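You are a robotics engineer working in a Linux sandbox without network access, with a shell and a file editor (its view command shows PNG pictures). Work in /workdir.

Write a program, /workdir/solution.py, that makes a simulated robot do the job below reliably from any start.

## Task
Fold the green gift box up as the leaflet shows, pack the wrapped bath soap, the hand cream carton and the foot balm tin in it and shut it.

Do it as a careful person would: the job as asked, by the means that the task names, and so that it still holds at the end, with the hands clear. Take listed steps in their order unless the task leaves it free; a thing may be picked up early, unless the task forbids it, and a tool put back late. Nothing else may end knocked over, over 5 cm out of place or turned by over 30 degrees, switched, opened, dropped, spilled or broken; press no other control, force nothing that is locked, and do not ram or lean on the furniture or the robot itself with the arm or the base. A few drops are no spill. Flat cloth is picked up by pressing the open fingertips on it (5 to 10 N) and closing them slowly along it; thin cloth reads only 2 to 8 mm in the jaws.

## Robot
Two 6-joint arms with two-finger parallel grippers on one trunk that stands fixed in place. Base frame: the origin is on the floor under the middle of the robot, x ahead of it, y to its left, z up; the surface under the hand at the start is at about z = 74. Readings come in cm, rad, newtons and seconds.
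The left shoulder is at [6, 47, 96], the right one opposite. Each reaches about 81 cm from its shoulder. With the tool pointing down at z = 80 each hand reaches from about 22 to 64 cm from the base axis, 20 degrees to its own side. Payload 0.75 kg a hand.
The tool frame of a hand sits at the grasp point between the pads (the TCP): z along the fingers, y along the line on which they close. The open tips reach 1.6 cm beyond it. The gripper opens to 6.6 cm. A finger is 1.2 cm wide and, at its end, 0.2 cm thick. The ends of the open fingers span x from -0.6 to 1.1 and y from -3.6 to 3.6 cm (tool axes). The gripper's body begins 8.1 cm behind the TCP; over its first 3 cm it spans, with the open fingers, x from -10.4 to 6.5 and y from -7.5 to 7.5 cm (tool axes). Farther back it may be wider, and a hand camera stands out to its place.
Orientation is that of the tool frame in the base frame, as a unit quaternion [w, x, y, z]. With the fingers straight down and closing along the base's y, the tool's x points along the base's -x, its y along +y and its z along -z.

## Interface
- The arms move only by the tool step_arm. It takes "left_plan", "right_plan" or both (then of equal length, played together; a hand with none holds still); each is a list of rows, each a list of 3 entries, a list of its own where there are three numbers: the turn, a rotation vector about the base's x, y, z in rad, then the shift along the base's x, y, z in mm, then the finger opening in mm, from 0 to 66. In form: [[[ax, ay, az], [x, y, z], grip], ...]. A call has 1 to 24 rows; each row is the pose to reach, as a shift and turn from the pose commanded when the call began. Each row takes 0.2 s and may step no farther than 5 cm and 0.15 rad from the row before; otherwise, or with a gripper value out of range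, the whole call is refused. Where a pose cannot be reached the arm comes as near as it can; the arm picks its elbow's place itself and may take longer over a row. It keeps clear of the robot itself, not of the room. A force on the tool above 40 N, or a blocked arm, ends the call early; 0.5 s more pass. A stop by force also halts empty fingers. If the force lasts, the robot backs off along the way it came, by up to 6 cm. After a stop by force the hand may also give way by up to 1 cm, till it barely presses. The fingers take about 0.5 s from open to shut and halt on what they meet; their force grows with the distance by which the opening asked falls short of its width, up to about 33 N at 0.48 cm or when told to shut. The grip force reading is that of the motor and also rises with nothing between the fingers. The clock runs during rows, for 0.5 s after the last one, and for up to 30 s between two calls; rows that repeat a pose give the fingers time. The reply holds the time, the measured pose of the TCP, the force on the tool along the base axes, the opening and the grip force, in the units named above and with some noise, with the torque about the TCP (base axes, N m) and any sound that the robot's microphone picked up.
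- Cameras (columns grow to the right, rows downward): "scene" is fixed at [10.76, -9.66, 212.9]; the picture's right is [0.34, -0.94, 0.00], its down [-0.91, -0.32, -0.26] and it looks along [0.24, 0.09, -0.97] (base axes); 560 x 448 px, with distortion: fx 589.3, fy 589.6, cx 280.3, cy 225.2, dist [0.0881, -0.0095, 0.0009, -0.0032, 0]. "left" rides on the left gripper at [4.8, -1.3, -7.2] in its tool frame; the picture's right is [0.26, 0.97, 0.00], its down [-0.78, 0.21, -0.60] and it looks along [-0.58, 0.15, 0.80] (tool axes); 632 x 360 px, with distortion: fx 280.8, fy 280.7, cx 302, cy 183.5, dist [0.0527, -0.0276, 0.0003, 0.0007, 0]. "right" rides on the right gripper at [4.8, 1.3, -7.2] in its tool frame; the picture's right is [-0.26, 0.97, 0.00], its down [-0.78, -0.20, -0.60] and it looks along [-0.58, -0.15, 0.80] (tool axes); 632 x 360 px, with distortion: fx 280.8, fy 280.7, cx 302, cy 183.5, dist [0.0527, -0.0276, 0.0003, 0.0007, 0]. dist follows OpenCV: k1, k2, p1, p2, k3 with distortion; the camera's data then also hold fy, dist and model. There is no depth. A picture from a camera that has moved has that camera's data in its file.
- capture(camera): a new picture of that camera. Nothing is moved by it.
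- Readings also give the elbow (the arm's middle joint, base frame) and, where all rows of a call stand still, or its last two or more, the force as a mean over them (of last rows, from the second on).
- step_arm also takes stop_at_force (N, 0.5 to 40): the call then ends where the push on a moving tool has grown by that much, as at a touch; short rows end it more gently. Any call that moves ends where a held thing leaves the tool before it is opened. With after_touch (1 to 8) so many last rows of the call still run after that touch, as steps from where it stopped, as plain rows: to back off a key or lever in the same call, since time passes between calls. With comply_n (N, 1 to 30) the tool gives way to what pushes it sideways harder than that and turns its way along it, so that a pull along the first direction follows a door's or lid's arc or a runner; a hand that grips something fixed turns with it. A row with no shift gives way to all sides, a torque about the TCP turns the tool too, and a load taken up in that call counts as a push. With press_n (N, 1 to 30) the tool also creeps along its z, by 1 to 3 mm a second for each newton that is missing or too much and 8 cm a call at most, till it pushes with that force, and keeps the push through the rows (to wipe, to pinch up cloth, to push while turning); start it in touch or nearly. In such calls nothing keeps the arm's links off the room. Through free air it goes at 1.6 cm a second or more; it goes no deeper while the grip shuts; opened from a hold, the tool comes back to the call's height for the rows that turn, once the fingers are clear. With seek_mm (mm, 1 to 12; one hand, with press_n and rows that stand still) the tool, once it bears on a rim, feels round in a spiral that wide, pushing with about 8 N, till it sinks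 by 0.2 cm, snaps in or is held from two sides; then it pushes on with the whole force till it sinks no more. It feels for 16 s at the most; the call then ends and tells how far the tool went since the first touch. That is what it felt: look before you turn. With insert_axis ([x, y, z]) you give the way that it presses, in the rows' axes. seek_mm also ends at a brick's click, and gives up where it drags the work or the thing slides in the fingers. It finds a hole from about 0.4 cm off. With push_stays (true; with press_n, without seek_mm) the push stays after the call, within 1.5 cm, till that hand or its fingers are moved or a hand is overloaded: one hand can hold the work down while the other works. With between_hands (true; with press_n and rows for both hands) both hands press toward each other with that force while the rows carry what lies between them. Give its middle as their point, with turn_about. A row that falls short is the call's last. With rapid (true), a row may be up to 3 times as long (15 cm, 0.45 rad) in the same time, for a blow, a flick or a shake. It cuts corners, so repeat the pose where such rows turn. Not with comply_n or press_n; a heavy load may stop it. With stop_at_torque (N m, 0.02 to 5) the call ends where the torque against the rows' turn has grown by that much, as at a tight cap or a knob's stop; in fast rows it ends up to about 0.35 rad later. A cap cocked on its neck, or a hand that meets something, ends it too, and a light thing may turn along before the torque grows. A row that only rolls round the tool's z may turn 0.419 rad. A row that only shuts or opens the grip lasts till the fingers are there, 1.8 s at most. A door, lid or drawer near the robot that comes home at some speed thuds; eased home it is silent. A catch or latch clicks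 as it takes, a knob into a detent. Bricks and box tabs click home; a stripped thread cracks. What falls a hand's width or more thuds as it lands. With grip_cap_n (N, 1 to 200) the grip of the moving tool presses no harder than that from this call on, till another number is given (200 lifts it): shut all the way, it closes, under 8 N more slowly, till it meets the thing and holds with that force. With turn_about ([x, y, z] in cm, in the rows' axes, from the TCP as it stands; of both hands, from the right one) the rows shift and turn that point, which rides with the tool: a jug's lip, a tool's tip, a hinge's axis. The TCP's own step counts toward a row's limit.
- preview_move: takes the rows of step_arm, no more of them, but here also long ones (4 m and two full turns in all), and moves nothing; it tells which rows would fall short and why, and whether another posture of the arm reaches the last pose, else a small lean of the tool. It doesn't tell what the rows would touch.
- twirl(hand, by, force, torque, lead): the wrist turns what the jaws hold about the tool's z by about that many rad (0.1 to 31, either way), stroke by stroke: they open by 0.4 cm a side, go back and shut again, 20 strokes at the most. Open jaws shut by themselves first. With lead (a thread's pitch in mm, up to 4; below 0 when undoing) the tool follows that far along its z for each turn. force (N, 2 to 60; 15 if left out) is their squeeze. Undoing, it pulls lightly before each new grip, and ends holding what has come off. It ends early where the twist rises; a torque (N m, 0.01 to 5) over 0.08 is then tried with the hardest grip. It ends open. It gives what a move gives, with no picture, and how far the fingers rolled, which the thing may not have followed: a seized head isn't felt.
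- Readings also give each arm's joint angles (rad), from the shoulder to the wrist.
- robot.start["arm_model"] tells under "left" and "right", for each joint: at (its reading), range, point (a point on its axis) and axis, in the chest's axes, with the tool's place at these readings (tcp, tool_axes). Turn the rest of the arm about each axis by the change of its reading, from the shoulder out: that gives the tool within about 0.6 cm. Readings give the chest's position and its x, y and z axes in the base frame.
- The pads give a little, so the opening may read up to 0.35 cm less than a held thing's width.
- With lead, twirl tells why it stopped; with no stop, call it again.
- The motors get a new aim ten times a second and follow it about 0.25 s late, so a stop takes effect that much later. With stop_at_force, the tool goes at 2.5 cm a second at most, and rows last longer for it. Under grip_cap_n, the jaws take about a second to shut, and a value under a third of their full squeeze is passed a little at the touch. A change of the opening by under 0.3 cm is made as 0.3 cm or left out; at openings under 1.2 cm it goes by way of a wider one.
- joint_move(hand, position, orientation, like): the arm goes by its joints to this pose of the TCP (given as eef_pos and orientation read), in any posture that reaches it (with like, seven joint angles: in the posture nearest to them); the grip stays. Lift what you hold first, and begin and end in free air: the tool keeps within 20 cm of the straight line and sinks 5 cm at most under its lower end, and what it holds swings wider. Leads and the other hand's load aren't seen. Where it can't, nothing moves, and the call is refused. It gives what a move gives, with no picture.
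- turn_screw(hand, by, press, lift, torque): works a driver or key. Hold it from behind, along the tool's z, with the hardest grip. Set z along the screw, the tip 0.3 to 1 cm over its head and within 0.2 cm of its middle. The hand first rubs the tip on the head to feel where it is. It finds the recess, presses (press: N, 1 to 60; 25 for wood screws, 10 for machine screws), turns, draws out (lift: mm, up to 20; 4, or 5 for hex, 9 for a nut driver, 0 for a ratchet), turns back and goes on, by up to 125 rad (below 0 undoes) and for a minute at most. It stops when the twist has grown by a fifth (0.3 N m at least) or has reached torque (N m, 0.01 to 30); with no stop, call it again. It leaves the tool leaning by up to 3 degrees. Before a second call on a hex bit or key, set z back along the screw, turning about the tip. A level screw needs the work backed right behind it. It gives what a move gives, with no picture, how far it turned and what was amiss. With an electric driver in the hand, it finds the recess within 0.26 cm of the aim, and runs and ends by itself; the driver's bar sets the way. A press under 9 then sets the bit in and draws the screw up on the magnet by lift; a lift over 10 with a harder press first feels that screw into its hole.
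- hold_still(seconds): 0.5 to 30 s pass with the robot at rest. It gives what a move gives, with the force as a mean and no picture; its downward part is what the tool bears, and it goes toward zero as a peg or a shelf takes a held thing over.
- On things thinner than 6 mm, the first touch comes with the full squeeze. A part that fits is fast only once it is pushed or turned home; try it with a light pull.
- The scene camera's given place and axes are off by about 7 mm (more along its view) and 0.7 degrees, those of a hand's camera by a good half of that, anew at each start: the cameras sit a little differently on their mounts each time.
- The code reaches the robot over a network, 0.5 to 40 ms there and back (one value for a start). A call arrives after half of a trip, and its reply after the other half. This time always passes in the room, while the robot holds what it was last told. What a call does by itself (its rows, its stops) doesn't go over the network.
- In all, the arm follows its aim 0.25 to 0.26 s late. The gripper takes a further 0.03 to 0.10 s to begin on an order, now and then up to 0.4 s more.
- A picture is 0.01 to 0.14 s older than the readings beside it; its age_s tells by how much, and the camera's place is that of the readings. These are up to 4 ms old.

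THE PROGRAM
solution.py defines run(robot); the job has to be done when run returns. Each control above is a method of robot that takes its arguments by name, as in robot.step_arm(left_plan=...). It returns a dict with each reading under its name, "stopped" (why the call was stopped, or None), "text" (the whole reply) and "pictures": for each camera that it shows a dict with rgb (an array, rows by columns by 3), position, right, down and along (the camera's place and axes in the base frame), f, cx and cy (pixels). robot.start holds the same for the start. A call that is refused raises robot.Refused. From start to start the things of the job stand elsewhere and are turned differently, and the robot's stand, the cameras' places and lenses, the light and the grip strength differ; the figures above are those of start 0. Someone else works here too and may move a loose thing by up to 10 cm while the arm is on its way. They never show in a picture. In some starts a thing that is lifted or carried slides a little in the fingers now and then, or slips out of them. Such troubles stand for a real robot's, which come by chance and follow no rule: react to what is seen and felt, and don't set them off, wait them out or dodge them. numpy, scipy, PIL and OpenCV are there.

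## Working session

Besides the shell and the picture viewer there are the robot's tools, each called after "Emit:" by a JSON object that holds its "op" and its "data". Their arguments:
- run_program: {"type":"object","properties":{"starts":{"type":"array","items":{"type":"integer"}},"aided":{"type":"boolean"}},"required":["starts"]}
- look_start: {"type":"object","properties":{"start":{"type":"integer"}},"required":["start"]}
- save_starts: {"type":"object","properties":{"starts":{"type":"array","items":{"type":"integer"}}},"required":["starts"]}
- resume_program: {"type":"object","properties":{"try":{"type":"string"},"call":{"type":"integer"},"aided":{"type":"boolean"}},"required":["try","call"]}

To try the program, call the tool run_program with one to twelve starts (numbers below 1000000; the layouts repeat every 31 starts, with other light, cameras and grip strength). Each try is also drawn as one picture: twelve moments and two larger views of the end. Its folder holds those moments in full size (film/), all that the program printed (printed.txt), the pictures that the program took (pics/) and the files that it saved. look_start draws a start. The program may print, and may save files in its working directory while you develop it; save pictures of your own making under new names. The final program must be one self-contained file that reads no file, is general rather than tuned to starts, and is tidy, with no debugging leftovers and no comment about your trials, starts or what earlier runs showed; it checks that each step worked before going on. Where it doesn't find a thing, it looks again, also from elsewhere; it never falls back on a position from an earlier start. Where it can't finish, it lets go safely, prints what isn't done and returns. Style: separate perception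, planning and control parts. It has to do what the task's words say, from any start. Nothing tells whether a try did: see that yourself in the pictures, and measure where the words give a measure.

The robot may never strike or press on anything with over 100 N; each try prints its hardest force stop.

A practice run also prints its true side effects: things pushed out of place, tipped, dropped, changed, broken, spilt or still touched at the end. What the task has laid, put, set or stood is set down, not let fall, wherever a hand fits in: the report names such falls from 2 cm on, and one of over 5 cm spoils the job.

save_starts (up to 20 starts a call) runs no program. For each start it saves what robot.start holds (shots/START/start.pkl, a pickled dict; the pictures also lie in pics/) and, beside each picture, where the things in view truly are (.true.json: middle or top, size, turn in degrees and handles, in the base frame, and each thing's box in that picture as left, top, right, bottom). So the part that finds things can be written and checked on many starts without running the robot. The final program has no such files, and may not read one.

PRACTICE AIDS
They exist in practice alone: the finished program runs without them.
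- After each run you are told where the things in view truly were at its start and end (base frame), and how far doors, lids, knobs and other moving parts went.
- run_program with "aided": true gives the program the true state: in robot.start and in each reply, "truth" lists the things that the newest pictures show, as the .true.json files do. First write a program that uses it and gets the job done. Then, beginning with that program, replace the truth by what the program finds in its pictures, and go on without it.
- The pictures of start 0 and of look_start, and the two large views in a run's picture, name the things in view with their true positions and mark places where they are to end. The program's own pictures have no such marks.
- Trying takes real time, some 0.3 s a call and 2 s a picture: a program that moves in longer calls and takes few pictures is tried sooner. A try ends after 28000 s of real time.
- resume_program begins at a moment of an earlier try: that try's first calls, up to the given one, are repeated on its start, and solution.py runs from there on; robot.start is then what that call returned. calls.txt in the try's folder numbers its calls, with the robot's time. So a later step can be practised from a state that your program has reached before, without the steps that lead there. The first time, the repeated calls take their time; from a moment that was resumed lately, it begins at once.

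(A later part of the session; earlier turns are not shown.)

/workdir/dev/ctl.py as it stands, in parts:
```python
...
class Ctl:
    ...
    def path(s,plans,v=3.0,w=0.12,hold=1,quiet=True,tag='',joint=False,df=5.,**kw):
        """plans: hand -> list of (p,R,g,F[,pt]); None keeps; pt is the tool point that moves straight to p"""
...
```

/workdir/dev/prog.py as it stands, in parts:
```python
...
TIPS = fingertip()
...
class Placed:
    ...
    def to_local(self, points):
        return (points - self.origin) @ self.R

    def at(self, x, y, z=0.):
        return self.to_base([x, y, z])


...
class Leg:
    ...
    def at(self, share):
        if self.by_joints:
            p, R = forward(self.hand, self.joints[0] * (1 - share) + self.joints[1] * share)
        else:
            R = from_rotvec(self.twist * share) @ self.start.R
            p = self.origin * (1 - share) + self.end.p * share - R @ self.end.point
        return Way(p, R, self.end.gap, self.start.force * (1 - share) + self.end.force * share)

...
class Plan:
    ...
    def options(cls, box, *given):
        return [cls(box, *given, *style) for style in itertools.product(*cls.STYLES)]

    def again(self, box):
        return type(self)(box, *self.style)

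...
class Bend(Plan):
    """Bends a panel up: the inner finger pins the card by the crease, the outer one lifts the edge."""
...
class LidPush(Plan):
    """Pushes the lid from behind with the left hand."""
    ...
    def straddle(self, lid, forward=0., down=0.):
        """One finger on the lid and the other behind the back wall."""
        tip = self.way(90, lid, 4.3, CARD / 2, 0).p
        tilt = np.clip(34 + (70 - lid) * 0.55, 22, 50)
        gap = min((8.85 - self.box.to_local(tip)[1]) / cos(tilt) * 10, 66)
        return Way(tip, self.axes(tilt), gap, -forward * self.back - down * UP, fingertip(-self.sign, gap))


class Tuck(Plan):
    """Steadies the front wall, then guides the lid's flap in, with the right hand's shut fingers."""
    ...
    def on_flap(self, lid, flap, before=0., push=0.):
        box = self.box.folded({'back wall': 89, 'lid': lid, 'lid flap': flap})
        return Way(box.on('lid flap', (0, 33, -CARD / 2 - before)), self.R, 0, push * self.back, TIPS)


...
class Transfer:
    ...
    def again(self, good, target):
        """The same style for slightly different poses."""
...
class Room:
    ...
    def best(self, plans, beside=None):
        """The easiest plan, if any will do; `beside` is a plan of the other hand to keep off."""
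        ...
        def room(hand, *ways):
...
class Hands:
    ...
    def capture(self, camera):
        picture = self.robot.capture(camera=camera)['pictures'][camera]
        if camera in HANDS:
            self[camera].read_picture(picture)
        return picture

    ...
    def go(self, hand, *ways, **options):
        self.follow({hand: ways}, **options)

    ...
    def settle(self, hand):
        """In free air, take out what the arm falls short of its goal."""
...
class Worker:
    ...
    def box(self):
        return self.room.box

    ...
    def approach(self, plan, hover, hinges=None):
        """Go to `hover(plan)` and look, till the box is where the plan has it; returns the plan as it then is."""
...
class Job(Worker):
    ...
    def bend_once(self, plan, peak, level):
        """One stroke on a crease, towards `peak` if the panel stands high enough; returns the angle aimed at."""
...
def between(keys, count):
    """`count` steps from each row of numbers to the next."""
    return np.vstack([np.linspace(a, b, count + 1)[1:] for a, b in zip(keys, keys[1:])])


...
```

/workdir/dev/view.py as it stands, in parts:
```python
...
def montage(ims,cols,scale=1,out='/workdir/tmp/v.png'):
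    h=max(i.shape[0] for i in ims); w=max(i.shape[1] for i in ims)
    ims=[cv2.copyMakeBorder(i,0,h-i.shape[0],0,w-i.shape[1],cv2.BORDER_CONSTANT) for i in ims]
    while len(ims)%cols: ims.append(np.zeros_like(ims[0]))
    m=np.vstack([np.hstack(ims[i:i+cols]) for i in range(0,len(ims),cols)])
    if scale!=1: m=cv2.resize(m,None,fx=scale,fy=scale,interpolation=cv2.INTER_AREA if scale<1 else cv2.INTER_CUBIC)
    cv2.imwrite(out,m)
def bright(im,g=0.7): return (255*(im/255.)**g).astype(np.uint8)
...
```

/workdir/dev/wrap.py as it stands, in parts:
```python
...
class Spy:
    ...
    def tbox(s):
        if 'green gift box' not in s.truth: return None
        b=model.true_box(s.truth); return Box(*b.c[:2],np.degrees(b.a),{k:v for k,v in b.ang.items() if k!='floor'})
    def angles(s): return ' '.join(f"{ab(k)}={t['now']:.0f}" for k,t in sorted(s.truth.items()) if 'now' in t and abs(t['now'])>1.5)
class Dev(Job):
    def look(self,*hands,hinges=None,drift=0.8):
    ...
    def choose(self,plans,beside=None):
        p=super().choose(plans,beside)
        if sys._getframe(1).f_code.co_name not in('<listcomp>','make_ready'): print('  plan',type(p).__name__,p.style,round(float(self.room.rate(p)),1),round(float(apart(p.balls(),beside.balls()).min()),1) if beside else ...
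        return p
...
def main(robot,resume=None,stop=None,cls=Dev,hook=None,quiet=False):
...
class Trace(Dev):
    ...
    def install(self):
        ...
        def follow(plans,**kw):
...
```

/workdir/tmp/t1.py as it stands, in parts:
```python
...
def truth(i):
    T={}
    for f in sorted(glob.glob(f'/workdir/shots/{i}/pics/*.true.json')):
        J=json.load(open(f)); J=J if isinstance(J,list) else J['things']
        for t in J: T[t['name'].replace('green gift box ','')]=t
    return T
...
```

View /workdir/tmp/v.png

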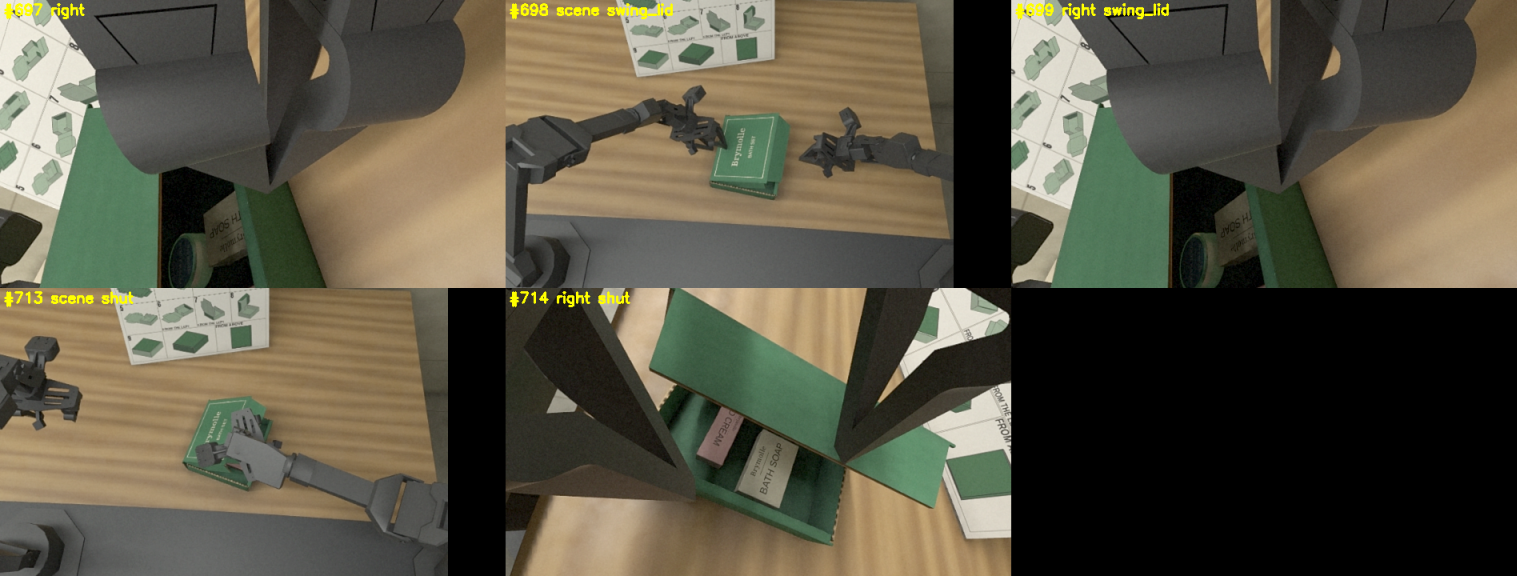

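```bash
cd /workdir; cat > solution.py <<'E'
import sys; sys.path.insert(0,'/workdir/dev')
from wrap import *
def show(job,tag):
    S=job.hands.robot; job.hands.capture('scene'); b=job.box; r,l=job.hands['right'],job.hands['left']
    print(tag,[round(S.truth[k]['now']) for k in('back wall','lid','lid flap')],S.tbox().pose,'r',b.to_local(r.at(TIPS))[1:],b.to_local(r.goal.p+r.goal.R@TIPS)[1:],np.round(S.last['right_wrist_force'])[1:],'l',b.to_local(l.at(TIPS))[1:],np.round(S.last['left_wrist_force'])[1:])
def hook(job):
    hands=job.hands; tuck=Tuck(job.box,1); push=LidPush(job.box,1); print(job.room.best(Tuck.options(job.box)).style,job.room.best(LidPush.options(job.box)).style)
    tuck=job.room.best(Tuck.options(job.box)); push=job.room.best(LidPush.options(job.box))
    lid, flap = job.box.angles['lid'], job.box.angles['lid flap']
    hands.go('right', tuck.on_flap(lid, flap, 2.5), tuck.on_flap(lid, flap, 0.6))
    hands.settle('right'); show(job,'pre')
    keys = between([(lid, 55, flap, 0, 9), (lid + 4, 58, 108, 8, 6), (76, 72, 106, 8, 5)], 12)
    for part in keys.reshape(8,3,5):
        hands.follow({'right': [tuck.on_flap(lid, flap, push=force) for lid, _, flap, force, _ in part],
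                      'left': [push.straddle(lid, 0.8 * force, down) for _, lid, _, force, down in part]}, hold=0)
        show(job,str(part[-1]))
def run(robot): main(robot,resume=(109,699,357),hook=hook)
E
```

```text
(no output)
```

Emit:
{"op": "resume_program", "data": {"try": "109_start357", "call": 699, "aided": true}}

```text
start 357: the program ran to its end; ended at 1165 s after 18 calls; force stops 0; side effects: gb box back is still touched; gb box lid is still touched; gb box flap is still touched; picture: runs/114_start357/film.png
truly, at the start (base frame, cm): green gift box middle [32.5, 18.7, 74.1], turned -18.0 degrees; wrapped bath soap middle [37.0, -9.0, 75.1], turned 169.0 degrees; green gift box inside top [32.6, 18.9, 74.3], turned -18.0 degrees; hand cream carton middle [24.8, -13.8, 75.1], turned 60.0 degrees; foot balm tin middle [38.5, -23.0, 75.1], turned -1.0 degrees; green gift box back wall middle [36.1, 29.5, 74.1], turned to -0.0 degrees (shut 90.0, open 0.0); green gift box right side middle [44.2, 14.9, 74.1], turned to 0.0 degrees (shut 90.0, open 0.0); green gift box right back ear middle [47.8, 25.6, 74.1], turned to 0.0 degrees (shut 90.0, open 0.0); green gift box front wall middle [29.0, 8.0, 74.1], turned to -0.0 degrees (shut 90.0, open 0.0); green gift box left side middle [20.9, 22.6, 74.1], turned to 0.0 degrees (shut 90.0, open 0.0); green gift box inner wall middle [27.1, 2.4, 74.1], turned to -0.0 degrees (shut 90.0, open 0.0); green gift box right front ear middle [40.7, 4.2, 74.1], turned to -0.0 degrees (shut 90.0, open 0.0); green gift box left back ear middle [24.4, 33.3, 74.1], turned to 0.0 degrees (shut 90.0, open 0.0); green gift box wall top middle [28.0, 5.2, 74.1], turned to -0.0 degrees (shut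 90.0, open 0.0); green gift box lid middle [39.5, 39.7, 74.1], turned to 0.0 degrees (shut 90.0, open 0.0); green gift box right lid wing middle [50.3, 36.5, 74.1], turned to 0.0 degrees (shut 90.0, open 0.0)
truly, at the end (base frame, cm): green gift box middle [37.5, 2.5, 74.1], turned -7.0 degrees; wrapped bath soap middle [39.5, -1.0, 75.4], turned 82.0 degrees; green gift box inside top [37.5, 2.7, 74.3], turned -7.0 degrees; green gift box lid flap middle [36.5, -5.1, 81.7], turned to 79.8 degrees (shut 90.0, open 0.0); green gift box back wall middle [38.6, 11.3, 76.8], turned to 86.1 degrees (shut 90.0, open 0.0); green gift box wall top middle [36.4, -5.8, 79.5], turned to 86.7 degrees (shut 90.0, open 0.0); green gift box lid middle [37.6, 3.7, 81.6], turned to 78.6 degrees (shut 90.0, open 0.0); green gift box right back ear middle [45.2, 10.0, 76.8], turned to 89.3 degrees (shut 90.0, open 0.0); green gift box inner wall middle [36.5, -5.4, 76.9], turned to 92.5 degrees (shut 90.0, open 0.0); green gift box front wall middle [36.4, -6.1, 76.8], turned to 89.4 degrees (shut 90.0, open 0.0); green gift box right front ear middle [43.2, -6.6, 76.8], turned to 89.6 degrees (shut 90.0, open 0.0); green gift box right lid wing middle [46.7, 1.6, 79.7], turned to 89.4 degrees (shut 90.0, open 0.0); green gift box left lid wing middle [28.4, 3.9, 79.7], turned to 89.4 degrees (shut 90.0, open 0.0); green gift box right side middle [47.1, 1.3, 76.8], turned to 89.0 degrees (shut 90.0, open 0.0); green gift box left side middle [27.9, 3.7, 76.8], turned to 89.0 degrees (shut 90.0, open 0.0); leaflet middle [74.4, 17.5, 87.3], turned -78.0 degrees
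truly, parts that move: green gift box back wall turns from 90 (shut) to 0 (open) degrees: -0 at the start, -1.1 to 90.5 on the way, 86.1 at the end; green gift box right side turns from 90 (shut) to 0 (open) degrees: 0 at the start, 0 to 143.3 on the way, 89 at the end; green gift box right back ear turns from 90 (shut) to 0 (open) degrees: 0 at the start, -20.9 to 160.7 on the way, 89.3 at the end; green gift box front wall turns from 90 (shut) to 0 (open) degrees: -0 at the start, -0.1 to 90.5 on the way, 89.4 at the end; green gift box left side turns from 90 (shut) to 0 (open) degrees: 0 at the start, 0 to 148.6 on the way, 89 at the end; green gift box inner wall turns from 90 (shut) to 0 (open) degrees: -0 at the start, -0.1 to 114.3 on the way, 92.5 at the end; green gift box right front ear turns from 90 (shut) to 0 (open) degrees: -0 at the start, -20.9 to 161.1 on the way, 89.6 at the end; green gift box left back ear turns from 90 (shut) to 0 (open) degrees: 0 at the start, -32.7 to 158.6 on the way, 90 at the end
(1,) (1,)
pre [90, 59, 70] [36.7  1.5 -8.6] r [-8.  12.1] [-8.  12.1] [-2.  2.] l [7.7 5.8] [0. 6.]
[63.  55.8 80.3  2.   8.2] [89, 66, 78] [36.7  1.5 -8.5] r [-7.3 11. ] [-7.4 11. ] [-6.  4.] l [7.6 5.5] [2. 4.]
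[64.  56.5 89.5  4.   7.5] [87, 72, 82] [36.7  1.5 -8.5] r [-7.1 10.6] [-7.2 10.5] [-7.  4.] l [7.7 5.4] [5. 3.]
[65.  57.2 98.8  6.   6.8] [86, 75, 81] [36.8  1.6 -7.9] r [-7.  10.2] [-6.9 10. ] [-12.   5.] l [7.8 5.3] [6. 5.]
[ 66.  58. 108.   8.   6.] [86, 75, 80] [37.1  2.1 -7.5] r [-6.6 10. ] [-6.5  9.7] [-14.   6.] l [7.5 5.6] [9. 4.]
[ 68.5  61.5 107.5   8.    5.8] [86, 77, 80] [37.2  2.2 -7.1] r [-6.6  9.4] [-6.7  9. ] [-13.   6.] l [7.7 5.5] [9. 2.]
[ 71.   65.  107.    8.    5.5] [86, 78, 80] [37.3  2.4 -7. ] r [-6.6  9. ] [-6.9  8.3] [-14.   7.] l [7.8 5.5] [13.  7.]
[ 73.5  68.5 106.5   8.    5.2] [86, 78, 80] [37.4  2.5 -7.1] r [-6.5  9. ] [-7.   7.6] [-15.  13.] l [7.7 5.5] [15.  9.]
[ 76.  72. 106.   8.   5.] [86, 79, 80] [37.5  2.5 -7.1] r [-6.4  8.9] [-7.1  7. ] [-20.  19.] l [7.8 5.6] [18. 14.]
#717 [9s] bw=86 fw=89 iw=92 lbe=90 lfe=90 llw=89 ls=89 l=79 lf=80 rbe=89 rfe=90 rlw=89 rs=89 wt=87
```

```bash
cd /workdir; cat > solution.py <<'E'
def run(robot):
    robot.hold_still(seconds=0.5)
    for c in ('scene','left','right'): robot.capture(camera=c)
E
```

```text
(no output)
```

Emit:
{"op": "resume_program", "data": {"try": "109_start356", "call": 637, "aided": false}}

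```text
start 356: the program ran to its end; ended at 1117 s after 4 calls; force stops 1, the hardest at 40 N; side effects: gb box lid is still touched; picture: runs/115_start356/film.png
truly, at the start (base frame, cm): green gift box middle [28.3, 12.0, 74.1], turned 22.0 degrees; wrapped bath soap middle [25.7, -20.5, 75.1], turned 105.0 degrees; green gift box inside top [28.2, 12.2, 74.3], turned 22.0 degrees; hand cream carton middle [33.7, -14.7, 75.1], turned 97.0 degrees; foot balm tin middle [29.5, -33.4, 75.1], turned -138.0 degrees; green gift box front wall middle [32.5, 1.5, 74.1], turned to -0.0 degrees (shut 90.0, open 0.0); green gift box wall top middle [33.6, -1.3, 74.1], turned to -0.0 degrees (shut 90.0, open 0.0); green gift box right front ear middle [43.9, 6.1, 74.1], turned to -0.0 degrees (shut 90.0, open 0.0); green gift box right side middle [39.7, 16.6, 74.1], turned to 0.0 degrees (shut 90.0, open 0.0); green gift box inner wall middle [34.7, -4.0, 74.1], turned to -0.0 degrees (shut 90.0, open 0.0); green gift box left front ear middle [21.0, -3.0, 74.1], turned to -0.0 degrees (shut 90.0, open 0.0); green gift box left side middle [16.8, 7.5, 74.1], turned to 0.0 degrees (shut 90.0, open 0.0); green gift box back wall middle [24.1, 22.6, 74.1], turned to -0.0 degrees (shut 90.0, open 0.0); green gift box right back ear middle [35.5, 27.1, 74.1], turned to 0.0 degrees (shut 90.0, open 0.0); green gift box lid middle [20.1, 32.6, 74.1], turned to -0.0 degrees (shut 90.0, open 0.0); green gift box right lid wing middle [30.4, 37.1, 74.1], turned to 0.0 degrees (shut 90.0, open 0.0)
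truly, at the end (base frame, cm): green gift box middle [35.2, 0.3, 77.1], turned -4.0 degrees; green gift box lid flap middle [34.6, -9.6, 87.3], turned to 81.2 degrees (shut 90.0, open 0.0); green gift box lid middle [35.2, -0.8, 87.3], turned to 60.9 degrees (shut 90.0, open 0.0); green gift box back wall middle [35.7, 7.7, 82.7], turned to 84.3 degrees (shut 90.0, open 0.0); green gift box left lid wing middle [25.9, -1.1, 85.4], turned to 90.6 degrees (shut 90.0, open 0.0); green gift box wall top middle [34.6, -9.4, 79.2], turned to 90.2 degrees (shut 90.0, open 0.0); green gift box inner wall middle [34.7, -8.1, 76.9], turned to 89.0 degrees (shut 90.0, open 0.0); green gift box left side middle [25.5, 0.0, 79.6], turned to 89.2 degrees (shut 90.0, open 0.0); leaflet middle [73.7, 10.3, 87.3], turned -95.0 degrees
truly, parts that move: green gift box front wall turns from 90 (shut) to 0 (open) degrees: -0 at the start, -0 to 89.5 on the way, 89.5 at the end; green gift box wall top turns from 90 (shut) to 0 (open) degrees: -0 at the start, -0 to 90.2 on the way, 90.2 at the end; green gift box right front ear turns from 90 (shut) to 0 (open) degrees: -0 at the start, -0 to -0 on the way, -0 at the end; green gift box right side turns from 90 (shut) to 0 (open) degrees: 0 at the start, 0 to 89.2 on the way, 89.2 at the end; green gift box inner wall turns from 90 (shut) to 0 (open) degrees: -0 at the start, -0 to 89 on the way, 89 at the end; green gift box left front ear turns from 90 (shut) to 0 (open) degrees: -0 at the start, -0 to -0 on the way, -0 at the end; green gift box left side turns from 90 (shut) to 0 (open) degrees: 0 at the start, 0 to 89.2 on the way, 89.2 at the end; green gift box back wall turns from 90 (shut) to 0 (open) degrees: -0 at the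 start, -0 to 86.2 on the way, 84.3 at the end
```

```bash
cd /workdir; ls runs/115_start356/pics | head; python3 - <<'E'
import sys,glob,cv2; sys.path.insert(0,'dev')
from view import montage,bright
fs=sorted(glob.glob('runs/115_start356/pics/*.png'))[-3:]
montage([bright(cv2.imread(f)) for f in fs],3,0.8)
E
```

```text
697_scene.json
697_scene.png
698_left.json
698_left.png
699_right.json
699_right.png
```

View /workdir/tmp/v.png

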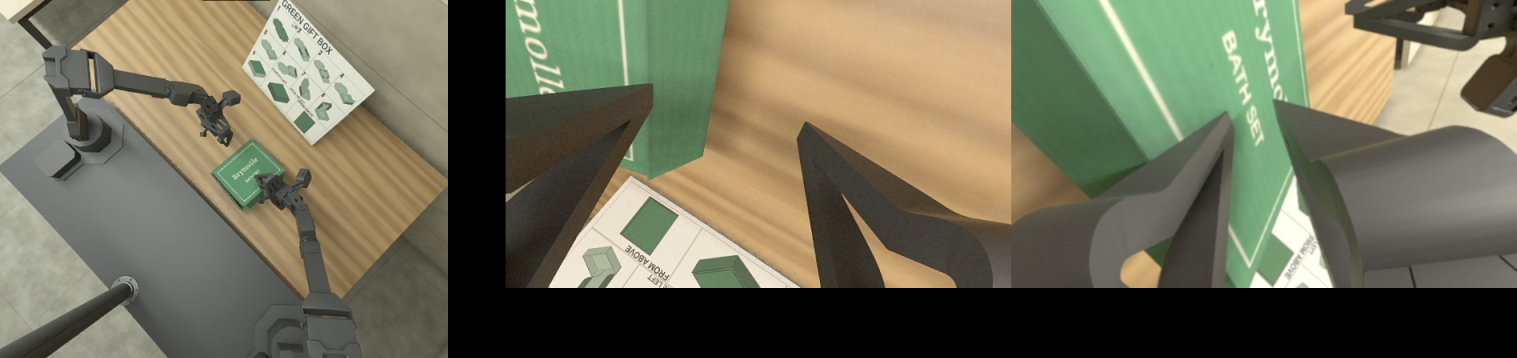

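```bash
cd /workdir; cat > solution.py <<'E'
import sys; sys.path.insert(0,'/workdir/dev')
from wrap import *
class T(Trace):
    who=('bend_once',); cam=None; show=('left lid wing',)
def hook(job):
    job.install(); name='left lid wing'; hinges={name:(-3,125)}
    plan=job.choose(Bend.options(job.box,name)); plan=job.approach(plan,lambda p:p.keys[0],hinges)
    for level in (-2.5,-4.5,-0.5):
        job.bend_once(plan,156,level); job.look('left',hinges=hinges,drift=1.5); plan=plan.again(job.box)
        if job.box.angles[name]>6: break
def run(robot): main(robot,resume=(109,10,358),cls=T,hook=hook)
E
```

```text
(no output)
```

Emit:
{"op": "resume_program", "data": {"try": "109_start358", "call": 392, "aided": true}}

```text
start 358: the program ran to its end; ended at 744 s after 49 calls; force stops 1, the hardest at 45 N; side effects: none; picture: runs/116_start358/film.png
truly, at the start (base frame, cm): green gift box middle [48.1, 4.8, 74.1], turned -13.0 degrees; wrapped bath soap middle [51.7, -24.2, 75.1], turned 167.0 degrees; green gift box inside top [48.2, 5.0, 74.3], turned -13.0 degrees; hand cream carton middle [39.3, -24.6, 75.1], turned 16.0 degrees; foot balm tin middle [56.0, -36.5, 75.1], turned 115.0 degrees; green gift box left front ear middle [33.6, -3.3, 74.1], turned to -0.0 degrees (shut 90.0, open 0.0); green gift box left side middle [36.2, 7.6, 74.1], turned to 0.0 degrees (shut 90.0, open 0.0); green gift box front wall middle [45.6, -6.2, 74.1], turned to -0.0 degrees (shut 90.0, open 0.0); green gift box wall top middle [44.9, -9.1, 74.1], turned to -0.0 degrees (shut 90.0, open 0.0); green gift box inner wall middle [44.2, -12.0, 74.1], turned to -0.0 degrees (shut 90.0, open 0.0); green gift box left back ear middle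 [38.8, 18.6, 74.1], turned to 0.0 degrees (shut 90.0, open 0.0); green gift box back wall middle [50.7, 15.8, 74.1], turned to -0.0 degrees (shut 90.0, open 0.0); green gift box right front ear middle [57.5, -8.9, 74.1], turned to -0.0 degrees (shut 90.0, open 0.0); green gift box right side middle [60.1, 2.0, 74.1], turned to 0.0 degrees (shut 90.0, open 0.0); green gift box left lid wing middle [42.3, 29.3, 74.1], turned to 0.0 degrees (shut 90.0, open 0.0); green gift box right back ear middle [62.7, 13.0, 74.1], turned to 0.0 degrees (shut 90.0, open 0.0)
truly, at the end (base frame, cm): green gift box middle [36.4, 1.7, 74.2], turned -6.0 degrees; wrapped bath soap middle [51.7, -24.2, 75.1], turned 167.0 degrees; green gift box inside top [36.4, 1.9, 74.3], turned -6.0 degrees; hand cream carton middle [42.9, -37.7, 75.1], turned 1.0 degrees; foot balm tin middle [56.0, -36.5, 75.1], turned 115.0 degrees; green gift box left lid wing middle [27.7, 25.3, 74.2], turned to 0.3 degrees (shut 90.0, open 0.0); green gift box lid middle [38.8, 23.7, 74.1], turned to 0.0 degrees (shut 90.0, open 0.0); green gift box lid flap middle [40.0, 34.0, 74.2], turned to 0.4 degrees (shut 90.0, open 0.0); green gift box left back ear middle [30.6, 10.9, 76.9], turned to 88.1 degrees (shut 90.0, open 0.0); green gift box back wall middle [37.6, 13.0, 74.2], turned to -0.0 degrees (shut 90.0, open 0.0); green gift box right lid wing middle [48.0, 23.1, 76.2], turned to 91.5 degrees (shut 90.0, open 0.0); green gift box right back ear middle [44.0, 9.4, 76.9], turned to 88.2 degrees (shut 90.0, open 0.0); green gift box left side middle [26.8, 2.8, 76.8], turned to 89.1 degrees (shut 90.0, open 0.0); green gift box right side middle [46.0, 0.7, 76.8], turned to 89.1 degrees (shut 90.0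, open 0.0); green gift box wall top middle [35.5, -6.6, 79.5], turned to 87.8 degrees (shut 90.0, open 0.0); green gift box inner wall middle [35.5, -6.2, 76.9], turned to 91.4 degrees (shut 90.0, open 0.0)
truly, parts that move: green gift box left front ear turns from 90 (shut) to 0 (open) degrees: -0 at the start, -18.7 to 161.6 on the way, 89.6 at the end; green gift box left side turns from 90 (shut) to 0 (open) degrees: 0 at the start, 0 to 143.1 on the way, 89.1 at the end; green gift box front wall turns from 90 (shut) to 0 (open) degrees: -0 at the start, -0.1 to 90.6 on the way, 89.5 at the end; green gift box wall top turns from 90 (shut) to 0 (open) degrees: -0 at the start, -0.1 to 89.4 on the way, 87.8 at the end; green gift box inner wall turns from 90 (shut) to 0 (open) degrees: -0 at the start, -0.1 to 110.7 on the way, 91.4 at the end; green gift box left back ear turns from 90 (shut) to 0 (open) degrees: 0 at the start, -18.7 to 158.8 on the way, 88.1 at the end; green gift box back wall turns from 90 (shut) to 0 (open) degrees: -0 at the start, -1.6 to 7.9 on the way, -0 at the end; green gift box right front ear turns from 90 (shut) to 0 (open) degrees: -0 at the start, -21.6 to 159 on the way, 89.6 at the end
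  plan Bend ('left lid wing', 'left', 1, -3) 1.2 
  #396 approach l [35.9  2.  -6.3] e[ 0.4 -0.4 -0.9] llw=1/0 trim[0.1 0.1 0. ]0.2 w0.000
      #398 L1932 l +[-13.77  25.13   5.65] -[-7.18 25.29  6.16] g66/66/0 F[ 0 -1  2] T[35.5   2.4  -5.45] llw=0
      #405 L1937 l +[-12.76  25.09   0.11] -[-6.86 25.26  0.48] g59/58/6 F[ 0  0 21] T[35.5   2.5  -5.42] llw=-6
      #407 L1955 l +[-9.65 25.29  3.43] -[-6.85 25.34  0.45] g41/41/0 F[-3  4 22] T[35.5   2.5  -5.39] llw=0
      #409 L1958 l +[-12.94  24.89   8.91] -[-6.34 25.07  9.06] g66/66/0 F[ 3 -1 -2] T[35.7   2.2  -5.92] llw=0
  #411 hook l [36.1  1.8 -6.8] e[ 0.4 -0.4 -0.9] llw=2/0 trim[0.1 0.1 0.1]0.1 w0.000
      #413 L1932 l +[-13.49  25.12   5.9 ] -[-6.91 25.33  6.5 ] g66/66/0 F[2 0 2] T[35.7   2.2  -5.92] llw=0
      #420 L1937 l +[-12.82  24.83  -0.04] -[-6.73 25.03  0.56] g61/59/8 F[-2  0 19] T[35.7   2.3  -5.76] llw=-9
      #422 L1955 l +[-9.49 25.09  3.3 ] -[-6.77 25.14  0.44] g40/42/0 F[-3  1 14] T[35.6   2.3  -5.68] llw=0
      #424 L1958 l +[-12.69  24.47   8.73] -[-6.12 24.64  8.91] g66/66/0 F[ 4 -2 -1] T[36.1   2.   -6.14] llw=0
  #426 hook l [36.4  1.5 -7. ] e[ 0.3 -0.5 -0.9] llw=2/0 trim[0.1 0.1 0.1]0.1 w0.000
      #428 L1932 l +[-13.42  24.61   6.37] -[-6.84 24.82  6.57] g66/66/0 F[1 0 2] T[36.1   2.   -6.14] llw=0
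      #435 L1937 l +[-12.91  24.84   0.29] -[-6.8  25.04  0.43] g61/58/8 F[-1  0 20] T[36.    2.   -6.16] llw=-2
      #437 L1955 l +[-9.74 25.05  3.52] -[-6.84 25.1   0.44] g42/42/0 F[-6  2 20] T[36.    2.   -6.08] llw=0
      #439 L1958 l +[-12.77  24.6    8.76] -[-6.16 24.79  8.91] g66/66/0 F[ 3 -2 -2] T[36.4   1.7  -6.36] llw=0
  #441 hook l [36.8  1.3 -7.2] e[ 0.4 -0.4 -0.9] llw=1/0 trim[0.1 0.2 0. ]0.1 w0.000
travel err [0.1 0.1 0.1] [ 0.1 -0.1  0.1]
#441 [28s] fw=90 iw=91 lbe=88 lfe=90 ls=89 rbe=88 rfe=90 rlw=92 rs=89 wt=88
```

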